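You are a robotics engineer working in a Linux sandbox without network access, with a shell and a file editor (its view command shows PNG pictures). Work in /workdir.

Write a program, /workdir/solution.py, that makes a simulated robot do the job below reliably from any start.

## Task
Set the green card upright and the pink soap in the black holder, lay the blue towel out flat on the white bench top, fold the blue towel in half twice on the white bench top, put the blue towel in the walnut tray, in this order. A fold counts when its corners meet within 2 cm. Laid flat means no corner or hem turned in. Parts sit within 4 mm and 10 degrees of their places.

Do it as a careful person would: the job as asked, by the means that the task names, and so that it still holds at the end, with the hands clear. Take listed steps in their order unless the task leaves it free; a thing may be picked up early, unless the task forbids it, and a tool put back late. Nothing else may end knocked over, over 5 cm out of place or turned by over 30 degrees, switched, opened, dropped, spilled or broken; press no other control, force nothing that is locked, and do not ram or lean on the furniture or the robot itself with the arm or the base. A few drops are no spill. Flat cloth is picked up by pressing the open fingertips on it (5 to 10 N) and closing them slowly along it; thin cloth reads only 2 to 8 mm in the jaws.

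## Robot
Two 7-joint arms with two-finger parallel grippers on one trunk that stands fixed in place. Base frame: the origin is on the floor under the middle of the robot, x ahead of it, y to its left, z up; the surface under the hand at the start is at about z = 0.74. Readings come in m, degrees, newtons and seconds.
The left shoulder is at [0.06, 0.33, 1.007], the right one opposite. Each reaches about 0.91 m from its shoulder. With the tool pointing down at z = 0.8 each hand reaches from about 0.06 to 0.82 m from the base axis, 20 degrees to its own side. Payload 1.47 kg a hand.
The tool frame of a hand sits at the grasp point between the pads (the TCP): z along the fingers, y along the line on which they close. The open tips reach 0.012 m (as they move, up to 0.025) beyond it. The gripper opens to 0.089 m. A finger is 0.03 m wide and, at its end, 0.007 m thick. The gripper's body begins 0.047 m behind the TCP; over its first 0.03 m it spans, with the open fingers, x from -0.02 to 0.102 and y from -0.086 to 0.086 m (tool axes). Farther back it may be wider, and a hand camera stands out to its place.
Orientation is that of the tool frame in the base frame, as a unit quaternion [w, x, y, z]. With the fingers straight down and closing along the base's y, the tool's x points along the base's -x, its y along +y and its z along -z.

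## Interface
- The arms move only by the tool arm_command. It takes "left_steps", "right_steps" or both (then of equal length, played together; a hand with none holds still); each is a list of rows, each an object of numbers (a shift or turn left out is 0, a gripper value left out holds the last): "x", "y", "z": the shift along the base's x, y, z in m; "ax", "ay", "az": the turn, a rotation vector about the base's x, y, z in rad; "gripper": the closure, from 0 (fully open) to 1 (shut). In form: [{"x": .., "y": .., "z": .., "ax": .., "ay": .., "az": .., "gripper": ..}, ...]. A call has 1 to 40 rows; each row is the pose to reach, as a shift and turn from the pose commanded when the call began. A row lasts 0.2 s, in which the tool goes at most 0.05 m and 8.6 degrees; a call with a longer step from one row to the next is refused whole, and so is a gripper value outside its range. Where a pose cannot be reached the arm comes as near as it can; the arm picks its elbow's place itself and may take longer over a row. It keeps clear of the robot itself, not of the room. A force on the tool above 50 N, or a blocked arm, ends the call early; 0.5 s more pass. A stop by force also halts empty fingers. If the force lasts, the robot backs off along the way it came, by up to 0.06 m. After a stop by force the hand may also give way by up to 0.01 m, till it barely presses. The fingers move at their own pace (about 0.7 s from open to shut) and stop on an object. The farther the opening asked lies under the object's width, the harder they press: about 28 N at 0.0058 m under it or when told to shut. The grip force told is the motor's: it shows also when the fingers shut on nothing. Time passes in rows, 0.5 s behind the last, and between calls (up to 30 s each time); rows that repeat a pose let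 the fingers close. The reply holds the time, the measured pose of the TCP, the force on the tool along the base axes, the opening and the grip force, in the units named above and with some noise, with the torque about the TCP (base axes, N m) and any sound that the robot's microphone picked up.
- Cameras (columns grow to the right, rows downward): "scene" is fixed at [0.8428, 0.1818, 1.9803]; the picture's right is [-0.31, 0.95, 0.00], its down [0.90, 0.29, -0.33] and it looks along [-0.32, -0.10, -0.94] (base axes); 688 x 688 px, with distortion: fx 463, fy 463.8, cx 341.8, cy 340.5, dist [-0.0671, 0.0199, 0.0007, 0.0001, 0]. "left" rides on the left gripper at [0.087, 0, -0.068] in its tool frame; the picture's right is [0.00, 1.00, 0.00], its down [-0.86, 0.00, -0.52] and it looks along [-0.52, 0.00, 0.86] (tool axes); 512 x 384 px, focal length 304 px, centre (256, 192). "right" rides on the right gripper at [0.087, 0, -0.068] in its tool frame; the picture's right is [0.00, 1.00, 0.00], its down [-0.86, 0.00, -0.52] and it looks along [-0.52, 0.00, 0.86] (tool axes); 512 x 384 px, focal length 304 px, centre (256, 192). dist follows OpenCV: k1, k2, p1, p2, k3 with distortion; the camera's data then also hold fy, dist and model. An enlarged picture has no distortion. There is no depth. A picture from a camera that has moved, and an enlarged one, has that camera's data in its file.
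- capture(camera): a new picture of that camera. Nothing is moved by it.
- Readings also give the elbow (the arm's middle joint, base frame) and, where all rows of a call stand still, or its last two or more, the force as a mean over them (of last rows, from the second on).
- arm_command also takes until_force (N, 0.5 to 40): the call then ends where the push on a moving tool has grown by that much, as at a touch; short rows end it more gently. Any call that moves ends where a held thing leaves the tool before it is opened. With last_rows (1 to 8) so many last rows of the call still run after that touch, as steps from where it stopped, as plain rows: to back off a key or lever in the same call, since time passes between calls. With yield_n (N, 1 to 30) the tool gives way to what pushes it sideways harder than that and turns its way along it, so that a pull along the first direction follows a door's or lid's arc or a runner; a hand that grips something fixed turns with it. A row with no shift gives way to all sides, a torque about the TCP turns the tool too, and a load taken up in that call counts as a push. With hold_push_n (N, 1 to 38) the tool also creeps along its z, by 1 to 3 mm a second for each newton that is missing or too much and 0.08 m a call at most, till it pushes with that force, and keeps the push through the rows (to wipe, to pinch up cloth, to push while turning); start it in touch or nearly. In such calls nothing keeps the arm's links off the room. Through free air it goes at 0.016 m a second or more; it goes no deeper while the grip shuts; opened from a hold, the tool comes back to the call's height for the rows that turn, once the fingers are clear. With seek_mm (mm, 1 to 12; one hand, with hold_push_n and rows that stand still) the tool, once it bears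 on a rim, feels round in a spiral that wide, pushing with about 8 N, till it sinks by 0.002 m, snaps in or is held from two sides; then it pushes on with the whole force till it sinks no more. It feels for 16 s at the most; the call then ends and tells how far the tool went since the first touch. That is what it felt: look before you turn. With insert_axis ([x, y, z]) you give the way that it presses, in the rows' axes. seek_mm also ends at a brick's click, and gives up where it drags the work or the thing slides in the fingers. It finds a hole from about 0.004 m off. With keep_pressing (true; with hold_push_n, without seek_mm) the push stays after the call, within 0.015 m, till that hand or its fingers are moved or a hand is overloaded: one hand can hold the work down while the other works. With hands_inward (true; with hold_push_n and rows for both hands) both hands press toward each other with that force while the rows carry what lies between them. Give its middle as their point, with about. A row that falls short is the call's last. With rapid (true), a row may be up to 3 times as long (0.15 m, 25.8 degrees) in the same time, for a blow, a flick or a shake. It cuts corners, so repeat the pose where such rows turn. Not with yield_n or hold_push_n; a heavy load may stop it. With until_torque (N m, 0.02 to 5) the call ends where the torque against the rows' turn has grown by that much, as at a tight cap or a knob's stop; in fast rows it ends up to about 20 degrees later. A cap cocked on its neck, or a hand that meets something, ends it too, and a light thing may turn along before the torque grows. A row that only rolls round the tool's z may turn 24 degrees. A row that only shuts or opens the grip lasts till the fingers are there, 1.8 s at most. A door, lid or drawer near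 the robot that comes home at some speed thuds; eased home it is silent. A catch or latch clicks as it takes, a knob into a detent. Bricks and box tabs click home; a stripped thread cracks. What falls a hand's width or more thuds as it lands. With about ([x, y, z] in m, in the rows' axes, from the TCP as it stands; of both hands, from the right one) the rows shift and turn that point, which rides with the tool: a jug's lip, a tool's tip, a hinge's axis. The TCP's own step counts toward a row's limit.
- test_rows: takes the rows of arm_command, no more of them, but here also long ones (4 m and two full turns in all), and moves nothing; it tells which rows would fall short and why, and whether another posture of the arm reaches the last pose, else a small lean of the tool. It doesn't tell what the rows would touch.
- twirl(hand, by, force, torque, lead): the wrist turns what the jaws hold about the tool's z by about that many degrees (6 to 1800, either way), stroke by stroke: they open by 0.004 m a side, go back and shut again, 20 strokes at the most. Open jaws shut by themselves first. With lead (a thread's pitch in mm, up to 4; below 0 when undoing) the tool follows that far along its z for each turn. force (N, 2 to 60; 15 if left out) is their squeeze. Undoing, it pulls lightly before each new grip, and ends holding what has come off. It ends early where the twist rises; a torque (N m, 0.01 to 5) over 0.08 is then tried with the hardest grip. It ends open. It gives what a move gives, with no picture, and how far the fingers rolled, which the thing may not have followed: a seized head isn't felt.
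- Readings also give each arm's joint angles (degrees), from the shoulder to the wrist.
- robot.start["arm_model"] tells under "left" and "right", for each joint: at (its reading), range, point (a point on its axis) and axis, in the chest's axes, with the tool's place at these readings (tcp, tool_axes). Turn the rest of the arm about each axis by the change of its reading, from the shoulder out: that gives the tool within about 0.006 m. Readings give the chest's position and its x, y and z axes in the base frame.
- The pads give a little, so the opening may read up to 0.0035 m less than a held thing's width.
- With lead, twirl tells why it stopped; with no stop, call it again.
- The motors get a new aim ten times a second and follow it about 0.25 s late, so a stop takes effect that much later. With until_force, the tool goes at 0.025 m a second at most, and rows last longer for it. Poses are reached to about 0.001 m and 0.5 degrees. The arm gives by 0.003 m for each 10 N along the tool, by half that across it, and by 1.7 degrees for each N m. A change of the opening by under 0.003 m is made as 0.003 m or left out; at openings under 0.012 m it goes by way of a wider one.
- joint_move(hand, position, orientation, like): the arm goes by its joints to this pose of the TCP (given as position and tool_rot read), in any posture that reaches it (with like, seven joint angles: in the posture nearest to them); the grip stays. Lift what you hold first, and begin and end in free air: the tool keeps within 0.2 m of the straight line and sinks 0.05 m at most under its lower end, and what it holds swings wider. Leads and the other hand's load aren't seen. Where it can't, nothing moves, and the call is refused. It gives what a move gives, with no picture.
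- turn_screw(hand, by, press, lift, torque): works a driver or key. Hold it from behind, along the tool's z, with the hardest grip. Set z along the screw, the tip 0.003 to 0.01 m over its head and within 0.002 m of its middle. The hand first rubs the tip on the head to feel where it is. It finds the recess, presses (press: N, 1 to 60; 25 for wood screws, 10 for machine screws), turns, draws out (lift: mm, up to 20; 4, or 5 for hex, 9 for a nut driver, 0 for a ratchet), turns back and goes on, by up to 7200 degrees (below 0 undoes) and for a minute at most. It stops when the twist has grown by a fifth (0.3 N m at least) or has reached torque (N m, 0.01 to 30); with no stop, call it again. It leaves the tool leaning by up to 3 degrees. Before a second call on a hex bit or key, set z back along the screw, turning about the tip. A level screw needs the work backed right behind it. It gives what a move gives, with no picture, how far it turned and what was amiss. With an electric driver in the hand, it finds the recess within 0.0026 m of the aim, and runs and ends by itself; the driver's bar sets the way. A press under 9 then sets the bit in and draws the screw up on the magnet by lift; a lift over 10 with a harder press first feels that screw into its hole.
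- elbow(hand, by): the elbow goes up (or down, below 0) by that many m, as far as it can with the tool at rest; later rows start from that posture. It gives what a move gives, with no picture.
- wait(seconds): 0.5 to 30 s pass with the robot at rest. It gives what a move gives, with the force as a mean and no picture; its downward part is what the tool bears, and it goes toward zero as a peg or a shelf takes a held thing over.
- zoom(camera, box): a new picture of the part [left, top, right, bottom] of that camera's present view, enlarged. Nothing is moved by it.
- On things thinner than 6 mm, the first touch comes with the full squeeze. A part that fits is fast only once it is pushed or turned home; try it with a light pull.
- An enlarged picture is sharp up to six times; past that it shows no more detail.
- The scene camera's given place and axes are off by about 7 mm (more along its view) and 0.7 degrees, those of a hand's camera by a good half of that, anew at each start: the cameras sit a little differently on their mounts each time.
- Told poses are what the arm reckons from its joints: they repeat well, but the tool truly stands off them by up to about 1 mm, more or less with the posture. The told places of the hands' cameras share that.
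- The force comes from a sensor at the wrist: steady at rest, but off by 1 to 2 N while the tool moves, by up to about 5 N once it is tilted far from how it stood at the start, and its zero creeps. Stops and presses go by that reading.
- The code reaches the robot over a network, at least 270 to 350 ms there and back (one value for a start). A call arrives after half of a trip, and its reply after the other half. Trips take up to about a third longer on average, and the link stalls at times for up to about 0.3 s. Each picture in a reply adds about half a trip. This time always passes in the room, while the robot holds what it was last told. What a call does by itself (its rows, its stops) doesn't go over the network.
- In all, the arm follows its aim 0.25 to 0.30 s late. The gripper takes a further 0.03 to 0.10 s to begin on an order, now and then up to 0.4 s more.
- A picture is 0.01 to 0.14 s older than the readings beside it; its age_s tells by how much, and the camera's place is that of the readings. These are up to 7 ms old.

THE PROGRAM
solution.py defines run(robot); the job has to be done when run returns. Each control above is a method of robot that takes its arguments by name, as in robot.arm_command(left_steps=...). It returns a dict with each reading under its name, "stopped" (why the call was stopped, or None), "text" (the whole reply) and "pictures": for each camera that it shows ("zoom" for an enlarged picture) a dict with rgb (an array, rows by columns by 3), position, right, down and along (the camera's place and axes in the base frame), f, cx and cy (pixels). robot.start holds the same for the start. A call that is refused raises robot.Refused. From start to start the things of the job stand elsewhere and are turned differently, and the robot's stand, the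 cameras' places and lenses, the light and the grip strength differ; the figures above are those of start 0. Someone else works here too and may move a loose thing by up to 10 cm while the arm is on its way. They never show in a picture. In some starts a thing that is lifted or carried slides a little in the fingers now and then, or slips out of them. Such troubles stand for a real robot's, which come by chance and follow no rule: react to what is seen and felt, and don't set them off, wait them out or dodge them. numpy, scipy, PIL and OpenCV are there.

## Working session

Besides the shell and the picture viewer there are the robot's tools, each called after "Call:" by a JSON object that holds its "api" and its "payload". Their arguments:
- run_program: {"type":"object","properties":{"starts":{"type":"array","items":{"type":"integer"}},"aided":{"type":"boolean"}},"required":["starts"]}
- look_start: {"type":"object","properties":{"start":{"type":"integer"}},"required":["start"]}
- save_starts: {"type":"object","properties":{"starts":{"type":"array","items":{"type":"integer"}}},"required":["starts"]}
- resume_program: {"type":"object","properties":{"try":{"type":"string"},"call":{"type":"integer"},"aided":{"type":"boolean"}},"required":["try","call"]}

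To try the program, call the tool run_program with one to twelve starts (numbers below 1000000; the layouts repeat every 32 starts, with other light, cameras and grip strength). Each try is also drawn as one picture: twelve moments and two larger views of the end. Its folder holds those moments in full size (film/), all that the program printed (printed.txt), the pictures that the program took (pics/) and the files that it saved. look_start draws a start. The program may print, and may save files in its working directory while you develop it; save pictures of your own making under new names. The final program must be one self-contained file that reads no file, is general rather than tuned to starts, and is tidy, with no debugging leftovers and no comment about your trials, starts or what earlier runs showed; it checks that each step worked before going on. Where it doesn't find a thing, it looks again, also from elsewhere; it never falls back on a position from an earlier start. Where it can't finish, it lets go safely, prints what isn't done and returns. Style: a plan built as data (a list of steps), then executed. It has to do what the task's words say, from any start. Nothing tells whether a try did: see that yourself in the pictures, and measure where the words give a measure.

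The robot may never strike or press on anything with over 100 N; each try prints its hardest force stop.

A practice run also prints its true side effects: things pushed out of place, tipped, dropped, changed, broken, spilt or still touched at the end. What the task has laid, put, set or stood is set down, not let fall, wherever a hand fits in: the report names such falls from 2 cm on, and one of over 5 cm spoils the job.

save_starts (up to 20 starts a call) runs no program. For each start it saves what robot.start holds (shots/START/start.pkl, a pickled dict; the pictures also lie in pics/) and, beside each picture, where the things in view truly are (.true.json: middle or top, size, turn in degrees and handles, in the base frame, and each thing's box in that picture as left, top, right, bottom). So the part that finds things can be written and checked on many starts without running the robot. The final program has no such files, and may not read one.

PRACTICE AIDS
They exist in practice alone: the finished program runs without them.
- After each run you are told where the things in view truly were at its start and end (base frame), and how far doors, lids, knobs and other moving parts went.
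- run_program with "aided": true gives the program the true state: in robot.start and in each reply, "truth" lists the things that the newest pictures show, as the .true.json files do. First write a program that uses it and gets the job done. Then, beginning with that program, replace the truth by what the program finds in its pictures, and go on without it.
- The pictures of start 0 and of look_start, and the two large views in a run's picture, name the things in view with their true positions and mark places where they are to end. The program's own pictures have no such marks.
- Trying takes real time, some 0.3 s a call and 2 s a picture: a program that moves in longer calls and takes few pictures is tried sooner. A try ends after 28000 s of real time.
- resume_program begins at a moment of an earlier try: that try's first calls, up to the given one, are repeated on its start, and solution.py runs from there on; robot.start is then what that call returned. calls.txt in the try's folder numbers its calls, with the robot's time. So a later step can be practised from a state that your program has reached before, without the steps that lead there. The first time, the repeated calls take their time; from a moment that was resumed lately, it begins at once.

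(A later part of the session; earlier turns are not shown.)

```bash
cd /workdir && cat src/k_plan.py && cat dev.py
```

```text
# ---------------------------------------------------------------- the plan

class Step(NamedTuple):
    words: str
    act: Callable
    check: Callable
    tries: int
    builds_on_last: bool = False
    lasts: Callable = None


def plan(fitter, spreader, folder):
    return [Step("get ready", fitter.station.prepare, fitter.station.ready, 3),
            Step("set the green card upright in the black holder", partial(fitter.place, CARD_PART),
                 partial(fitter.seated, CARD_PART), 10, lasts=partial(fitter.in_holder, CARD_PART)),
            Step("set the pink soap in the black holder", partial(fitter.place, SOAP_PART),
                 partial(fitter.seated, SOAP_PART), 10, lasts=partial(fitter.in_holder, SOAP_PART)),
            Step("lay the blue towel out flat", spreader.spread, spreader.lies_flat, 20),
            Step("fold the blue towel in half", folder.first_fold, folder.folded_once, 7, builds_on_last=True),
            Step("fold the blue towel in half again", folder.second_fold, folder.folded_twice, 6, builds_on_last=True),
            Step("put the blue towel in the walnut tray", folder.put_away, folder.in_tray, 6, builds_on_last=True)]


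def attempt(action):
    """What an action returns, or None where it went wrong."""
    try:
        return action()
    except Exception as trouble:
        log('TROUBLE', trouble if isinstance(trouble, Trouble) else traceback.format_exc())  # DEV
        print("trouble:", trouble)
        return None


def execute(steps, station, cloth):
    """Works through the steps, going back as far as a failure has undone them. Returns those that are left."""
    index, tries = 0, [0] * len(steps)
    index = dev_begin(station, cloth)  # DEV
    while index < len(steps) and tries[index] < steps[index].tries:
        step = steps[index]
        tries[index] += 1
        dev_step(station, cloth, index, step)  # DEV
        attempt(step.act)
        attempt(cloth.put_down)
        attempt(station.survey)
        if attempt(step.check):
            index += 1
        else:
            log('FAILED', step.words)  # DEV
            while steps[index].builds_on_last and not attempt(steps[index - 1].check):
                index -= 1
        index = next((i for i, done in enumerate(steps[:index]) if done.lasts and not attempt(done.lasts)), index)
    return steps[index:]


def run(robot):
    station = Station(robot)
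    fitter, cloth = Fitter(station), Cloth(station)
    left = execute(plan(fitter, Spreader(cloth), Folder(cloth)), station, cloth)
    for action in (fitter.put_back, cloth.put_down, station.park):
        attempt(action)
    dev_end(station, cloth, left)  # DEV
    for step in left:
        print("not done:", step.words)
import glob, os, time, json
for _f in sorted(glob.glob('/workdir/src/*.py')):
    exec(compile(open(_f).read(), _f, 'exec'), globals())
np.set_printoptions(precision=4, suppress=True, linewidth=200)
def truth(r, name):
    st = r.state if hasattr(r,'state') else r
    for t in st.get('truth') or []:
        if t['name']==name: return t
def proj(p, X):
    v=np.asarray(X)-p['position']; return np.array([p['cx']+p['f']*(v@p['right'])/(v@p['along']), p['cy']+p['f']*(v@p['down'])/(v@p['along'])])
def szoom(rig, X, half=0.25):
    p=rig.robot.start['pictures']['scene'] if 'scene' in rig.robot.start['pictures'] else None
    if p is None:
        p=rig.call('capture',camera='scene')['pictures']['scene']; rig.robot.start['pictures']['scene']=p
    u,w=proj(p,X); s=half*p['f']/((np.asarray(X)-p['position'])@p['along'])
    return rig.call('zoom',camera='scene',box=[int(max(u-s,0)),int(max(w-s,0)),int(min(u+s,688)),int(min(w+s,688))])
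def log(*a):
    print(*a,file=open('log.txt','a'))
def show(rig, tag):
    s=rig.state
    log(f"[{s['clock']:.1f} rt{time.time()-T0:.0f}] {tag} {(s.get('stopped') or '')[:70]}", *[f"{h[0]}: p={rig.position(h).round(3)} F={rig.force(h)} o={rig.opening(h)}" for h in HANDS])
T0=time.time()

def xpinch(rig, poses, force=6, opening=0.04, n=2):
    rig.move({h:[p.but(z=max(p.position[2]+0.05,0.83),opening=opening),p] for h,p in poses.items()})
    P={h:p.but(z=0.748) for h,p in poses.items()}
    rig.move({h:[p] for h,p in P.items()},speed=0.1)
    P={h:rig.pose(h) for h in poses}
    rig.play({h:[p]*3+[p.but(opening=o) for o in np.linspace(opening,0,n+1)[1:]] for h,p in P.items()},hold_push_n=force); show(rig,'pinched')
def near_heading(rig,h,pos,hd):
    az=rig.chain[h].azimuth(pos); return az+wrap(hd-az,180)
def park(rig):
    rig.move({'left':[Pose([0.25,0.55,1.0],45,opening=0.04)],'right':[Pose([0.25,-0.55,1.0],-45,opening=0.04)]})
def tc(rig):
    t=truth(rig,'blue towel'); C=np.array(t['own_corners']); log('  corners',C.tolist(),'open',t['lies_open'],'top',t['top_z'],'edges',np.linalg.norm(C-np.roll(C,-1,0),axis=1).round(3)); return C
def variant():
    n=int(open('/workdir/variant').read()); open('/workdir/variant','w').write(str(n+1)); log('variant',n); return n
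def look(rig,half=0.3):
    c=truth(rig,'blue towel')['centre']; szoom(rig,c,half); return tc(rig)
def aside(rig,hands=HANDS):
    rig.move({h:[Pose([0.30,0.42*(1 if h=='left' else -1),0.95],rig.pose(h).heading,opening=0.04)] for h in hands})

def autolean(rig,h,p):
    d=np.asarray(p)-rig.chain[h].shoulder; r=np.linalg.norm(d[:2])
    for l in np.radians(np.arange(0,62,2)):
        if math.hypot(r-0.272*math.sin(l)-0.076*math.cos(l), d[2]+0.272*math.cos(l)-0.076*math.sin(l))<0.62: break
    return unit(d[:2])*math.degrees(l)
def xfold(rig,src,dst,opening=0.04,inset=0.014,short=0.047,peak=0.35,zend=0.755,lean0=0):
    P={}; d={}
    for h in src:
        d[h]=unit(dst[h]-src[h]); p=at_height(src[h]+d[h]*inset,0.78)
        hd=near_heading(rig,h,p,angle_of(d[h])+90)
        P[h]=Pose(p,hd,direction(hd)*(lean0.get(h,0) if lean0 else 0))
    xpinch(rig,P,opening=opening)
    way={}
    for h in src:
        a=P[h].position[:2]; b=dst[h]-d[h]*short; L=np.linalg.norm(b-a)
        pts=[at_height(a+(b-a)*(0.5*(1-np.cos(t))/2+0.5*t/np.pi),0.745+(zend-0.745)*t/np.pi+peak*L*np.sin(t)) for t in np.linspace(0,np.pi,9)[1:]]
        way[h]=[P[h].but(position=q,lean=autolean(rig,h,q)) for q in pts]
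    rig.move(way,speed=0.15); show(rig,'over'); look(rig,0.25)
    rig.move({h:[rig.pose(h).but(opening=0.04)]+[rig.pose(h).but(z=0.88,lean=autolean(rig,h,rig.pose(h).but(z=0.88).position))] for h in src},speed=0.2); show(rig,'released')
    aside(rig,list(src))
def epinch(rig,h,edge,d,force,opening,tilt,gap=0.003,z=0.752,sweep=0.0):
    p=at_height(edge+d*(opening/2-gap),z); P=Pose(p,near_heading(rig,h,p,angle_of(d)+90),d*tilt)
    rig.move({h:[P.but(z=0.81,opening=opening),P]})
    rig.play({h:[P]*4+[P.but(opening=opening*(1-s),shift=at_height(d*sweep*s,0)) for s in (0.33,0.67,1)]+[P.but(opening=0,shift=at_height(d*sweep,0))]},hold_push_n=force)
    show(rig,f'pinch F{force} o{opening} t{tilt} g{gap} s{sweep}')
    return P
def fold2(rig,h,src,dst,mode,opening=0.05,F=10,short=0.06,peak=0.45,zend=0.775,endlean=0,inset=None):
    d=unit(dst-src)
    p=at_height(src+d*(inset if inset is not None else opening/2+0.002 if mode=='A' else 0.018),0.752)
    P=Pose(p,near_heading(rig,h,p,angle_of(d)+(90 if mode=='A' else 0)))
    rig.move({h:[P.but(z=0.83,opening=opening),P]})
    rig.play({h:[P]*4+[P.but(opening=opening*s) for s in (0.5,0)]},hold_push_n=F); show(rig,'pinched')
    a=p[:2]; b=dst-d*short; L=np.linalg.norm(b-a)
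    ts=np.linspace(0,np.pi,9)[1:]
    pts=[at_height(a+(b-a)*(0.5*(1-np.cos(t))/2+0.5*t/np.pi),0.748+(zend-0.748)*t/np.pi+peak*L*np.sin(t)) for t in ts]
    rig.move({h:[P.but(position=q,lean=autolean(rig,h,q)-d*endlean*t/np.pi) for q,t in zip(pts,ts)]},speed=0.15); show(rig,'over'); rig.call('capture',camera=h); tc(rig)
    Q=rig.pose(h)
    rig.move({h:[Q.but(opening=0.06),Q.but(z=0.88,lean=autolean(rig,h,Q.but(z=0.88).position))]},speed=0.2)
    aside(rig,[h])

def hzoom(rig,h,X,half):
    A=rig.tool(h).axes; pos=rig.tool(h).origin+A@[0.087,0,-0.068]
    p=dict(position=pos,right=A@[0,1,0],down=A@[-0.857,0,-0.515],along=A@[-0.515,0,0.857],f=304,cx=256,cy=192)
    u,w=proj(p,X); s=half*304/((np.asarray(X)-pos)@p['along'])
    u=np.clip(u,s,512-s); w=np.clip(w,0.75*s,384-0.75*s)
    return rig.call('zoom',camera=h,box=[int(u-s),int(w-0.75*s),int(u+s),int(w+0.75*s)])

def spread(C):
    return np.linalg.norm(C[:,None,:2]-C[None,:,:2],axis=2).max().round(4)
def press_close(rig,P,F,op):
    Q={h:rig.pose(h) for h in P}
    rig.play({h:[q]*5+[q.but(opening=op*s) for s in (0.75,0.5,0.25,0)] for h,q in Q.items()},hold_push_n=F); show(rig,'pinched')
def arc(a,b,z0,z1,peak,n=8):
    L=np.linalg.norm(b-a); ts=np.linspace(0,np.pi,n+1)[1:]
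    return [at_height(a+(b-a)*(0.5*(1-np.cos(t))/2+0.5*t/np.pi),z0+(z1-z0)*t/np.pi+peak*L*np.sin(t)) for t in ts], ts/np.pi
def rot2(a): return np.array([[np.cos(np.radians(a)),-np.sin(np.radians(a))],[np.sin(np.radians(a)),np.cos(np.radians(a))]])
def offs(rig,ref):
    t=truth(rig,'blue towel'); C=np.array(t['own_corners'])[:,:2]; Q=np.array(t['corners'])[:,:2]
    E=Q-np.roll(Q,1,0); a=np.degrees(np.angle(np.sum(np.linalg.norm(E,axis=1)*np.exp(4j*np.arctan2(E[:,1],E[:,0]))))/4); a=ref+wrap(a-ref,90)
    o=(C-C.mean(0))@rot2(a)*1000
    log('  offs',o.round(0).astype(int).tolist(),'ang',round(a),'spread',spread(C),'open',t['lies_open'],'top',t['top_z'],'centre',t['centre']); return o
def apinch(rig,P,d,op,w,F,n=8):
    Q={h:rig.pose(h) for h in P}; D={h:at_height(d[h] if isinstance(d,dict) else d,0) for h in P}
    rig.play({h:[q]*6+[q.but(opening=op-(op-w)*s,shift=D[h]*(op-w)*s/2) for s in np.linspace(0,1,n+1)[1:]]+[q.but(opening=0,shift=D[h]*(op-w)/2)] for h,q in Q.items()},hold_push_n=F); show(rig,'pinched')
def fit(rig,h,p): return p.but(lean=autolean(rig,h,p.position),opening=p.opening)
def home(rig,hands=HANDS):
    for h in hands:
        s=1 if h=='left' else -1
        P=Pose([0.30,0.52*s,1.0],38*s); q=rig.chain[h].solve(P.tcp,P.axes)
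        x,y,z,w=Rotation.from_matrix(P.axes).as_quat()
        try: rig.call('joint_move',hand=h,position=P.tcp.tolist(),orientation=[w,x,y,z],like=np.degrees(q).tolist())
        except rig.robot.Refused as e: log('refused',e)
        log('home',h,rig.state['clock'],rig.joints(h),rig.state['stopped'])

import pickle, traceback
_call=Rig.call
def _counted(self,control,**a):
    r=_call(self,control,**a); self.n=getattr(self,'n',0)+1
    if control=='arm_command' and ('short' in r['text'] or 'not reach' in r['text']): log('   TEXT',self.n,r['text'][:300].replace('\n',' '))
    return r
Rig.call=_counted
SHAPES={s.name:s for s in (HOLDER,CARD,SOAP,TRAY)}
def checkpoint(st,tag='',extra=None):
    n=st.rig.n; log(f'[{st.rig.state["clock"]:.0f} rt{time.time()-T0:.0f}] CK {n} {tag}')
    pickle.dump(dict(n=n,pics=st.pics,mount={h:(f.origin,f.axes) for h,f in st.eyes.mount.items()},cast=st.eyes.cast,offset=st.eyes.offset,low=st.bench.low,
        things={s.name:(f.origin,f.axes) for s,f in st.things.items()},held={h:(s.name,g.origin,g.axes) for h,(s,g) in st.held.items()},clutter=st.clutter,heap=st.heap,extra=extra,clock=st.rig.state['clock'],tcp=st.rig.tool('left').origin),open(f'ck_{n}.pkl','wb'))
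def station(robot):
    if robot.start['clock']<0.01:
        st=_Station(robot); st.pics=robot.start['pictures']; st.extra=None; return st,True
    for f in sorted(glob.glob('/workdir/runs/*/ck_*.pkl'),reverse=True):
        if f.split('/')[3].split('_start')[1].split('_')[0]!=os.getcwd().split('_start')[1].split('_')[0]: continue
        d=pickle.load(open(f,'rb'))
        if (CK in f if CK else -0.6<robot.start['clock']-d['clock']<7 and np.linalg.norm(d['tcp']-robot.start['left_position'])<0.003): break
    else: raise Exception('no checkpoint %s'%robot.start['clock'])
    log('resumed',f)
    robot.start['pictures']=d['pics']; st=_Station(robot); st.gauged=set(HANDS); st.pics=d['pics']; st.rig.n=d['n']
    st.eyes.mount={h:Frame(*v) for h,v in d['mount'].items()}; st.eyes.cast=d['cast']; st.eyes.offset=d['offset']; st.bench.low=d['low']
    st.things={SHAPES[n]:Frame(*v) for n,v in d['things'].items()}; st.held.update({h:(SHAPES[n],Frame(o,a)) for h,(n,o,a) in d['held'].items()})
    st.clutter=d['clutter']; st.heap=d['heap']; st.extra=d['extra']; return st,False
def load(run,n,cam=None):
    f=glob.glob(f'/workdir/runs/{run}/pics/{n:03d}_*.json'); f=[x for x in f if 'true' not in x][0]; p=json.load(open(f)); p['rgb']=cv2.imread(f[:-5]+'.png')[...,::-1]
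    v=View(p); ck=sorted(glob.glob(f'/workdir/runs/{run}/ck_*.pkl')) or sorted(glob.glob(f'/workdir/runs/*_start{run.split("start")[1]}/ck_*.pkl'))
    if ck:
        d=pickle.load(open(ck[-1],'rb')); cam=cam or ('scene' if v.position[2]>1.6 else 'left'); v.cast=d['cast'][cam]
        v.position=v.position+(d['offset'][cam] if cam=='scene' else (v.axes@d['mount'][cam][1].T)@d['offset'][cam])
        v.bench=Bench.__new__(Bench); v.bench.low=d['low']
    return v
def dev_parts(F,hand,part,holder):
    T={t['name']:t for t in F.rig.state.get('truth') or []}; tool=F.rig.tool(hand); g=F.station.held[hand][1]
    if part.shape.name in T and HOLDER.name in T:
        log('   err(tool axes) held',((tool@g).outward(UP*part.shape.size[2]/2)-T[part.shape.name]['centre'])@tool.axes*1000,'holder',(holder.origin+UP*0.015-T[HOLDER.name]['centre'])@tool.axes*1000)
def dev_draw(v,O,C=None,size=400,z=TOP+0.005):
    im=np.ascontiguousarray(O.grid.from_above(v,z)[0][...,::-1]); im=np.clip(im*(200/max(np.percentile(im,90),60)),0,255).astype(np.uint8); im[~O.seen]//=2
    k=size/im.shape[0]; im=cv2.resize(im,None,fx=k,fy=k,interpolation=cv2.INTER_AREA)
    P=lambda p: tuple(np.round(O.grid.index(p)*k).astype(int).tolist())
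    for c in O.corners[:5]:
        if c.doubt>7: continue
        col=(0,200,0) if c.doubt<2 else (0,165,255)
        for e,l in zip(c.edges,c.lengths): cv2.line(im,P(c.tip),P(c.tip+e*min(l,0.08)),col,1,cv2.LINE_AA)
        cv2.putText(im,'%.1f'%c.doubt,tuple(np.add(P(c.tip),-c.inward*16+[-12,4]).astype(int).tolist()),0,0.45,(0,0,255),1,cv2.LINE_AA)
    if C is not None:
        for i,c in enumerate(C): cv2.putText(im,str(i),tuple(np.add(P(c),(-4,4)).tolist()),0,0.4,(0,255,255),1,cv2.LINE_AA)
    return im
def dev_truth(c):
    t=truth(c.rig,'blue towel'); return (np.array(t['own_corners']),t['lies_open']) if t and 'own_corners' in t else (None,None)
def dev_outline(c,view,O):
    C,op=dev_truth(c); n=c.rig.n
    cv2.imwrite(f'o_{n:03d}.png',dev_draw(view,O,C))
    log(f'[{c.rig.state["clock"]:.0f} rt{time.time()-T0:.0f}] look {n} area {O.area/LENGTH/WIDTH:.2f} open {op}',*['| %.1f %s'%(k.doubt,'' if C is None else '#%d d%.0f'%(np.linalg.norm(C[:,:2]-k.tip,axis=1).argmin(),1000*np.linalg.norm(C[:,:2]-k.tip,axis=1).min())) for k in O.corners[:4] if k.doubt<6])
def dev_corner(c,hand,view,O,corner,near):
    C,op=dev_truth(c); n=c.rig.n
    cv2.imwrite(f'c_{n:03d}.png',dev_draw(view,O,C,250))
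    if not near: return log('  close',n,hand,'none')
    k=near[0]; log('  close',n,hand,'doubt %.1f moved'%k.doubt,((k.tip-corner.tip)*1000).round(),'' if C is None else '#%d d%.1f'%(np.linalg.norm(C[:,:2]-k.tip,axis=1).argmin(),1000*np.linalg.norm(C[:,:2]-k.tip,axis=1).min()))
def dev_fold(F,tag):
    if tag=='down': F.rig.call('capture',camera=max(F.cloth.holding,key=lambda h:F.rig.position(h)[0]))
    t=truth(F.rig,'blue towel')
    if not t or 'own_corners' not in t: return
    C=np.array(t['own_corners']); R=rot2(F.cloth.yaw); Z=((C[:,2]-TOP)*1000).round().astype(int).tolist(); C=C[:,:2]
    if spread(C)>0.15:
        out=[]
        for a,b in((0,3),(1,2)):
            lo,hi=(a,b) if Z[a]<Z[b] else (b,a); out.append((((C[lo]@R)[1]),((C[hi]-C[lo])@R*1000).round().astype(int).tolist()))
        log(f'[{F.rig.state["clock"]:.0f} rt{time.time()-T0:.0f}]',tag,'top-base L,R',[o[1] for o in sorted(out,reverse=True)],'z',Z,'open',t['lies_open'])
    else:
        o=np.array(getattr(F,'order',np.argsort(Z))); log(f'[{F.rig.state["clock"]:.0f} rt{time.time()-T0:.0f}]',tag,'layers',((C[o]-C[o[0]])@R*1000).round().astype(int).tolist(),'z',np.array(Z)[o].tolist(),'#',o.tolist(),'SPREAD %.1f'%(spread(C)*1000),'open',t['lies_open'],'top',t['top_z'])
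def dev_sheet(F,z,tag):
    K=F.sheet(z); T=np.array([k.tip for k in K]); log('  sides',(np.linalg.norm(T-np.roll(T,-1,0),axis=1)*1000).round(),'yaw %.0f'%F.yaw,T.mean(0).round(3)); dev_fold(F,tag)
X=dict(sweep=0.021,op=0.05,F=8,inset=0.017,tilt=14,end=0,short=0.063,z=0.06,comb=None,nearer=0.005,ahead=0.02,peak=0.35,speed=0.16,first=[np.linspace(0.1, 0.7, 6)],legs=((0.8,0.9,1.0),(1.0,)),top=0.08,tgap=0.008,tF=10,ttilt=14,zc=0.09,lc=14,th=0.015,more=0,path=[(0.15,0.09,14),(0.07,0.09,14),(0,0.03,14)])
def vary(V):
    v=V[variant()%len(V)]; X.update(v); log(v)
def dev_side(F,hand='right'):
    rig=F.rig; t=truth(rig,'blue towel'); C=np.array(t['own_corners']).mean(0); way=direction(F.cloth.yaw)
    rig.travel({hand:Pose(at_height(C[:2]-across(way)*0.05+way*0.0,TOP+0.07),F.cloth.yaw,opening=0.089)})
    rig.call('capture',camera=hand); rig.rise([hand],TOP+0.14)

_Station=Station
def Station(robot): return station(robot)[0]
BEGIN=None; CK=None
def dev_begin(st,c):
    e=st.extra
    if isinstance(e,dict): c.centre,c.yaw=e['centre'],e['yaw']
    return BEGIN if BEGIN is not None else e['index'] if isinstance(e,dict) else 0
STOP_AT=None; MAXT=1500; MAXBACK=1; _seen=[]
def dev_step(st,c,index,step):
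    checkpoint(st,'STEP %d %s'%(index,step.words[:34]),dict(index=index,centre=c.centre,yaw=c.yaw))
    _seen.append(index); back=sum(b<a for a,b in zip(_seen,_seen[1:]))
    if index==STOP_AT or back>MAXBACK or st.rig.state['clock']-st.rig.robot.start['clock']>MAXT: log('STOPPED'); raise Stop()
_run=run
def run(robot):
    try: _run(robot)
    except Stop: pass
def dev_dump(F,tag,view,**k):
    d={a:getattr(view,a) for a in ('rgb','position','axes','focal','centre','dist','size','clear','cast')}
    pickle.dump(dict(view=d,truth=truth(F.rig,'blue towel'),yaw=F.cloth.yaw,**k),open(f'd_{F.rig.n:03d}_{tag}.pkl','wb'))
def dev_after(F,bases):
    if not truth(F.rig,'blue towel'): return
    for h,b in bases.items():
        if h==max(HANDS,key=lambda h:F.rig.position(h)[0]): dev_dump(F,h,F.eyes.look(h,F.station.level_points(b.tip-0.07,b.tip+0.07,2)),base=b.tip,edges=b.edges)
def dev_measure(F,tips):
    t=truth(F.rig,'blue towel')
    if not t: return
    if t['lies_open']>0.7: return log('  TRUE open',t['lies_open'],'top',t['top_z'])
    dev_fold(F,'TRUE')
def dev_end(st,c,left):
    log(f'[{st.rig.state["clock"]:.0f} rt{time.time()-T0:.0f}] END',[s.words for s in left])
def lay(rig,tag,order=None):
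    t=truth(rig,'blue towel'); C=np.array(t['own_corners']); o=np.array(order if order is not None else np.argsort(C[:,2]))
    log(f'[{rig.state["clock"]:.0f} rt{time.time()-T0:.0f}]',tag,'base',(C[o[0],:2]*1000).round(1).tolist(),'rel',((C[o]-C[o[0]])[1:,:2]*1000).round().astype(int).tolist(),'z',((C[o,2]-TOP)*1000).round().astype(int).tolist(),'SPREAD %.1f'%(spread(C)*1000),'top',t['top_z'])
    return C[o]
class Stop(BaseException): pass
def dev_over(F,bases):
    rig=F.rig
    if not truth(rig,'blue towel'): return
    rig.call('capture',camera=max(HANDS,key=lambda h:rig.position(h)[0]))
    C=np.array(truth(rig,'blue towel')['own_corners']); R=rot2(F.cloth.yaw); o=np.argsort(C[:,2]); far=max(HANDS,key=lambda h:rig.position(h)[0])
    if spread(C)<0.15:
        log('  OVER rel',((C[o]-C[o[0]])[1:,:2]@R*1000).round().astype(int).tolist(),'z',((C[o,2]-TOP)*1000).round().astype(int).tolist(),'hands',[((rig.position(h)-C[o[0]])[:2]@R*1000).round().astype(int).tolist() for h in (far,other(far))],'seen',((bases[far].tip-C[o[0],:2])@R*1000).round().tolist(),'base',(C[o[0],:2]*1000).round().tolist(),[rig.opening(h) for h in (far,other(far))])
def fold2_only(robot):
    st,_=station(robot); c=Cloth(st); dev_begin(st,c); F=Folder(c); F.second_fold(); lay(st.rig,'LANDED'); return F
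def dev_film(F):
    if X.get('film'): F.rig.call('capture',camera=max(HANDS,key=lambda h:F.rig.position(h)[0]))
def dev_release(F,starts):
    rig=F.rig
    if not X.get('rel'): return
    P={h:rig.pose(h) for h in HANDS}; way=at_height(unit(sum(P[h].position-starts[h].position for h in HANDS)[:2]),0)
    rig.play({h:[p.but(way*f+UP*u,opening=o) for f,u,o in X['rel']] for h,p in P.items()}); F.cloth.holding.clear(); rig.rise(HANDS,TOP+0.14)
def quick2(robot):
    st,_=station(robot); c=Cloth(st); dev_begin(st,c); F=Folder(c); F.second_fold(); lay(st.rig,'LANDED'); return F
def nudge(rig,h,C,d,F,op,tilt,inx=0.025,gap=0.004,n=4):
    # left finger's inner face `gap` beyond the top layer's edge
    P=Pose(at_height(C[3,:2]+(-inx,gap-op/2),TOP+0.026),0,(0,-tilt),opening=op)
    rig.travel({h:P},TOP+0.06)
    rig.play({h:[P]*3+[P.but((0,d*s/2,0),opening=op-d*s) for s in np.linspace(0,1,n+1)[1:]]+[P.but((0,d/2,0))]},hold_push_n=F); show(rig,'nudged')
    rig.call('capture',camera=h); lay(rig,'held',[3,0,1,2])
    rig.rise([h],TOP+0.09,0.08); rig.call('capture',camera=h); return lay(rig,f'F{F} d{d} op{op} tilt{tilt}',[3,0,1,2])
def worm(rig,h,C,d,F,op,inx=0.025,inset=0.012,n=5):
    P=Pose(at_height(C[3,:2]+(-inx,-inset-op/2),TOP+0.018),0,opening=op)
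    rig.travel({h:P},TOP+0.06); S=np.linspace(0,1,n+1)[1:]
    rig.play({h:[P]*4+[P.but((0,d*s/2,0),opening=op-d*s) for s in S]+[P.but((0,d/2+d*s/2,0),opening=op-d+d*s) for s in S]+[P.but((0,d,0))]},hold_push_n=F); show(rig,'wormed')
    rig.call('capture',camera=h); lay(rig,'held',[3,0,1,2])
    rig.rise([h],TOP+0.09,0.08); rig.call('capture',camera=h); return lay(rig,f'worm F{F} d{d} op{op}',[3,0,1,2])
def tug(rig,h,C,d,F,op,inx=0.022,inset=0.01,z=0.04,n=4):
    P=Pose(at_height(C[3,:2]+(-inx,-inset-op/2),TOP+0.018),0,opening=op)
    rig.travel({h:P},TOP+0.06); S=np.linspace(0,1,n+1)[1:]
    rig.play({h:[P]*4+[P.but(opening=op-op*s) for s in S]},hold_push_n=F); show(rig,'pinched')
    rig.go({h:[P.but(z=TOP+z),P.but((0,d,0),z=TOP+z),P.but((0,d,0),z=TOP+0.028)]},0.05)
    rig.call('capture',camera=h); lay(rig,'held',[3,0,1,2])
    Q=rig.pose(h); rig.play({h:[Q.but((0,op*s/2,0),opening=0.008+op*s) for s in S]})
    rig.rise([h],TOP+0.09,0.08); rig.call('capture',camera=h); return lay(rig,f'tug F{F} d{d} op{op}',[3,0,1,2])
def dev_layers(c,camera,view,corner,z,top,outer):
    t=truth(c.rig,'blue towel'); R=rot2(c.yaw); P=np.vstack([top,outer]); est=((outer-top)@R*1000).round().astype(int).tolist()
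    d={a:getattr(view,a) for a in ('rgb','position','axes','focal','centre','dist','size','clear','cast')}
    pickle.dump(dict(view=d,truth=t,yaw=c.yaw,base=corner.tip,inward=corner.inward,z=z),open(f'l_{c.rig.n:03d}_{camera}.pkl','wb'))
    if not t or 'own_corners' not in t: return log('  layers',c.rig.n,camera,'est',est,'%.1f'%(spread(P)*1000))
    C=np.array(t['own_corners']); C=C[np.linalg.norm(C[:,:2]-corner.tip,axis=1)<0.1]; C=C[np.argsort(C[:,2])]
    if len(C): log('  layers',c.rig.n,camera,'est',est,'%.1f'%(spread(P)*1000),'| true',((C[1:,:2]-C[0,:2])@R*1000).round().astype(int).tolist(),'SPREAD %.1f'%(spread(C)*1000),'top err',((top-C[-1,:2])@R*1000).round().astype(int).tolist())
def held_id(c,hand):
    C,_=dev_truth(c); return int(np.linalg.norm(C-c.rig.position(hand),axis=1).argmin())
def dev_trail(c,O,tag):
    C,op=dev_truth(c)
    if C is None: return
    h,=c.holding; a=held_id(c,h); p=c.rig.position(h)[:2]; out=[]
    for name,i in (('D',a^1),('B',3-a),('C',a^2)):
        near=[k for k in O.corners if np.linalg.norm(k.tip-C[i,:2])<0.018]
        out.append('%s r%.2f z%2.0f in%3.0f %s'%(name,np.linalg.norm(C[i,:2]-p),(C[i,2]-TOP)*1000,1000*np.linalg.norm(O.border-C[i,:2],axis=1).min(),'dbt%4.1f'%near[0].doubt if near else '  -    '))
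    log('  TRAIL',c.rig.n,tag,h[0],'#%d'%a,'open %.2f'%op,'q3 %.0f'%c.rig.joints(h)[2],' | '.join(out))
def dev_held(c):
    if not truth(c.rig,'blue towel') and not getattr(c.rig,'aided',False): return
    c.rig.call('capture',camera='scene'); C,_=dev_truth(c)
    if C is None: return
    log('  HELD',*['%s #%d d%.0f o%.1f'%(h[0],held_id(c,h),1000*np.linalg.norm(C-c.rig.position(h),axis=1).min(),1000*c.rig.opening(h)) for h in c.holding])
def flat_only(robot):
    st=_Station(robot); st.pics=robot.start['pictures']; st.rig.aided=True; st.prepare(); c=Cloth(st); S=Spreader(c)
    try: execute2([Step("flat",S.spread,S.lies_flat,12)],st,c)
    except Stop: pass
def execute2(steps,st,c):
    left=execute(steps,st,c); dev_end(st,c,left)
def dev_held(c):
    if not AIDED: return
    c.rig.call('capture',camera='scene'); C,_=dev_truth(c)
    if C is None: return
    log('  HELD',*['%s #%d d%.0f o%.1f'%(h[0],held_id(c,h),1000*np.linalg.norm(C-c.rig.position(h),axis=1).min(),1000*c.rig.opening(h)) for h in c.holding])
def run(robot):
    global AIDED
    AIDED='truth' in robot.start
    try: _run(robot)
    except Stop: pass
Rig.n=0
def shape4(F):
    o,K=F.cloth.sheet(TOP+0.018); T=np.array([k.tip for k in K]); log('  sides',(np.linalg.norm(T-np.roll(T,-1,0),axis=1)*1000).round(),'filled %.3f'%(o.area/cv2.contourArea(T.astype(np.float32)))); dev_fold(F,'TRUE'); F.rig.call('zoom',camera='scene',box=F.eyes.box('scene',F.station.level_points(T.mean(0)-0.15,T.mean(0)+0.15,2))) if hasattr(F.eyes,'box') else None
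def one_hand(robot,hand,d,spring=0.058,z=0.06,twist=0,shift=0.0):
    st,_=station(robot); c=Cloth(st); dev_begin(st,c); F=Folder(c); rig=st.rig
    nl,nr,fr,fl=c.sheet(TOP+0.01)[1]; way=across(direction(c.yaw)); hem=unit(nr.tip-fr.tip); inward=across(-hem)
    mk=lambda k: Pinch(k.tip+d*hem+0.017*inward,hem,tilt=14*inward,height=0.017,sweep=0.021*inward)
    facing=c.approach(hand,mk(fr))[1]; c.hover({hand:mk(fr)},{hand:facing})
    k=c.close_look(hand,fr,TOP+0.008) or fr
    c.pinch({hand:mk(k)},{hand:facing}); S={hand:rig.pose(hand)}
    base=fl.moved(k.tip-fr.tip+way*0.005); h2=unit(nl.tip-fl.tip)
    aim=lambda b:{hand:at_height(b.tip+(d-0.002+shift)*h2+spring*across(h2),TOP+z)}
    rig.go(F.arch(S,aim(base),np.linspace(0.1,0.7,6),14*way),0.12)
    base=c.close_look(hand,base,TOP+0.01,0.05) or base
    rig.go(F.arch(S,aim(base),(0.8,0.9,1.0),14*way),0.08); dev_fold(F,'over'); szoom(rig,at_height(base.tip,TOP),0.2)
    c.let_go([hand]); c.centre=c.centre+way*WIDTH/4; shape4(F); return F
def held_towel(robot):
    st,_=station(robot); c=Cloth(st); S=Spreader(c); rig=st.rig; S.choose_site()
    yaw=c.edge.__func__.__get__(c)() if False else None
    c.holding.update(left=0,right=0); yaw=c.edge()[1]
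    for h in HANDS: c.holding[h]=0 if abs(wrap(rig.pose(h).heading-yaw+90*SIDE[h]))<90 else 180
    log('holding',c.holding,c.edge()); return st,c,S
def both(rig):
    for h in HANDS: rig.call('capture',camera=h)
def landed(robot):
    st,_=station(robot); c=Cloth(st); dev_begin(st,c); c.centre=np.array(truth(st.rig,'blue towel')['centre'][:2]) if truth(st.rig,'blue towel') else None; F=Folder(c)
    return st,c,F
def state2(F,tag):
    rig=F.rig; rig.call('capture',camera='scene'); t=truth(rig,'blue towel'); C=np.array(t['own_corners']); R=rot2(F.cloth.yaw)
    if not hasattr(F,'order'): F.order=np.argsort(C[:,2])
    o=F.order; log(f'[{rig.state["clock"]:.0f}]',tag,((C[o[1:],:2]-C[o[0],:2])@R*1000).round().astype(int).tolist(),'base',(C[o[0],:2]@R*1000).round().astype(int).tolist(),'z',((C[o,2]-TOP)*1000).round().astype(int).tolist(),'SPREAD %.1f'%(spread(C)*1000),'top',t['top_z'])
def iron(F,hand,corner,z,x0,x1,inx,op=0.0,speed=0.06,lean=0):
    rig=F.rig; along=direction(F.cloth.yaw); way=across(along); p=lambda x:corner.tip-inx*along-x*way
    pin=Pinch(p(x0),-along,op,height=z,tilt=lean*way); fac=F.cloth.approach(hand,pin)[1]; a=F.cloth.pose_for(hand,pin,fac); b=F.cloth.pose_for(hand,Pinch(p(x1),-along,op,height=z,tilt=lean*way),fac)
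    rig.travel({hand:a},TOP+0.08); rig.go({hand:[b]},speed); rig.rise([hand],TOP+0.09)
def midfold(F,hands):
    c=F.cloth; rig=F.rig; nl,nr,fr,fl=[k.tip for k in c.sheet(TOP+0.01)[1]]
    t=truth(rig,'blue towel'); C=np.array(t['own_corners'])[:,:2]; err=C.mean(0)-(fl+fr)/2; way=unit(fl-fr); along=-across(way); err=way*(err@way)
    far=(fl+fr)/2+err; near=(nl+nr)/2+err; near=far+along*((near-far)@along); log('err',err*1000,'near off',((nl+nr)/2+err-near)@way*1000)
    Z=np.array(t['own_corners'])[:,2]; y=C@way; R_=np.argsort(y)[:2]; L_=np.argsort(y)[2:]; R_=R_[np.argsort(-Z[R_])]; L_=L_[np.argsort(Z[L_])]; F.order=np.r_[R_,L_]
    if len(hands)==2: pins={hands[0]:Pinch(near+X['dn']*along+X['off']*way,along,X['op'],X['F'],tilt=X['nl']*along,height=0.014),hands[1]:Pinch(far-X['df']*along+X['off']*way,-along,X['op'],X['F'],height=0.014)}
    else: pins={hands[0]:Pinch(near+X['dn']*along+X['off']*way,-along,X['op'],X['F'],height=0.014)}
    fac={h:c.approach(h,p)[1] for h,p in pins.items()}; c.hover(pins,fac); c.pinch(pins,fac)
    S={h:rig.pose(h) for h in pins}
    P=lambda st:{h:[rig.leaning(h,S[h].but(at_height(way*y,0),z=TOP+z,lean=pins[h].tilt+l*way),along) for y,z,l in st] for h in S}
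    rig.go(P(X['up']),0.1); show(rig,'up'); state2(F,'hang')
    rig.go(P(X['lay']),0.08); state2(F,'down'); rig.call('capture',camera=hands[-1])
    c.let_go(list(S),0.06,-X['rs']*at_height(way,0)); state2(F,'LANDED')
def settle(F,stops,back):
    hand,towel=F.take_crease(); path=partial(F.carrying,hand,F.cloth.holding[hand]); bed=towel@Frame.level((0,-back,0),0)
    F.rig.go({hand:path(towel,stops[0])},0.12); state2(F,'  lifted'); F.rig.go({hand:path(bed,stops[1])},0.08); state2(F,'  down'); F.spread_crease(hand,bed); state2(F,'settled')
```

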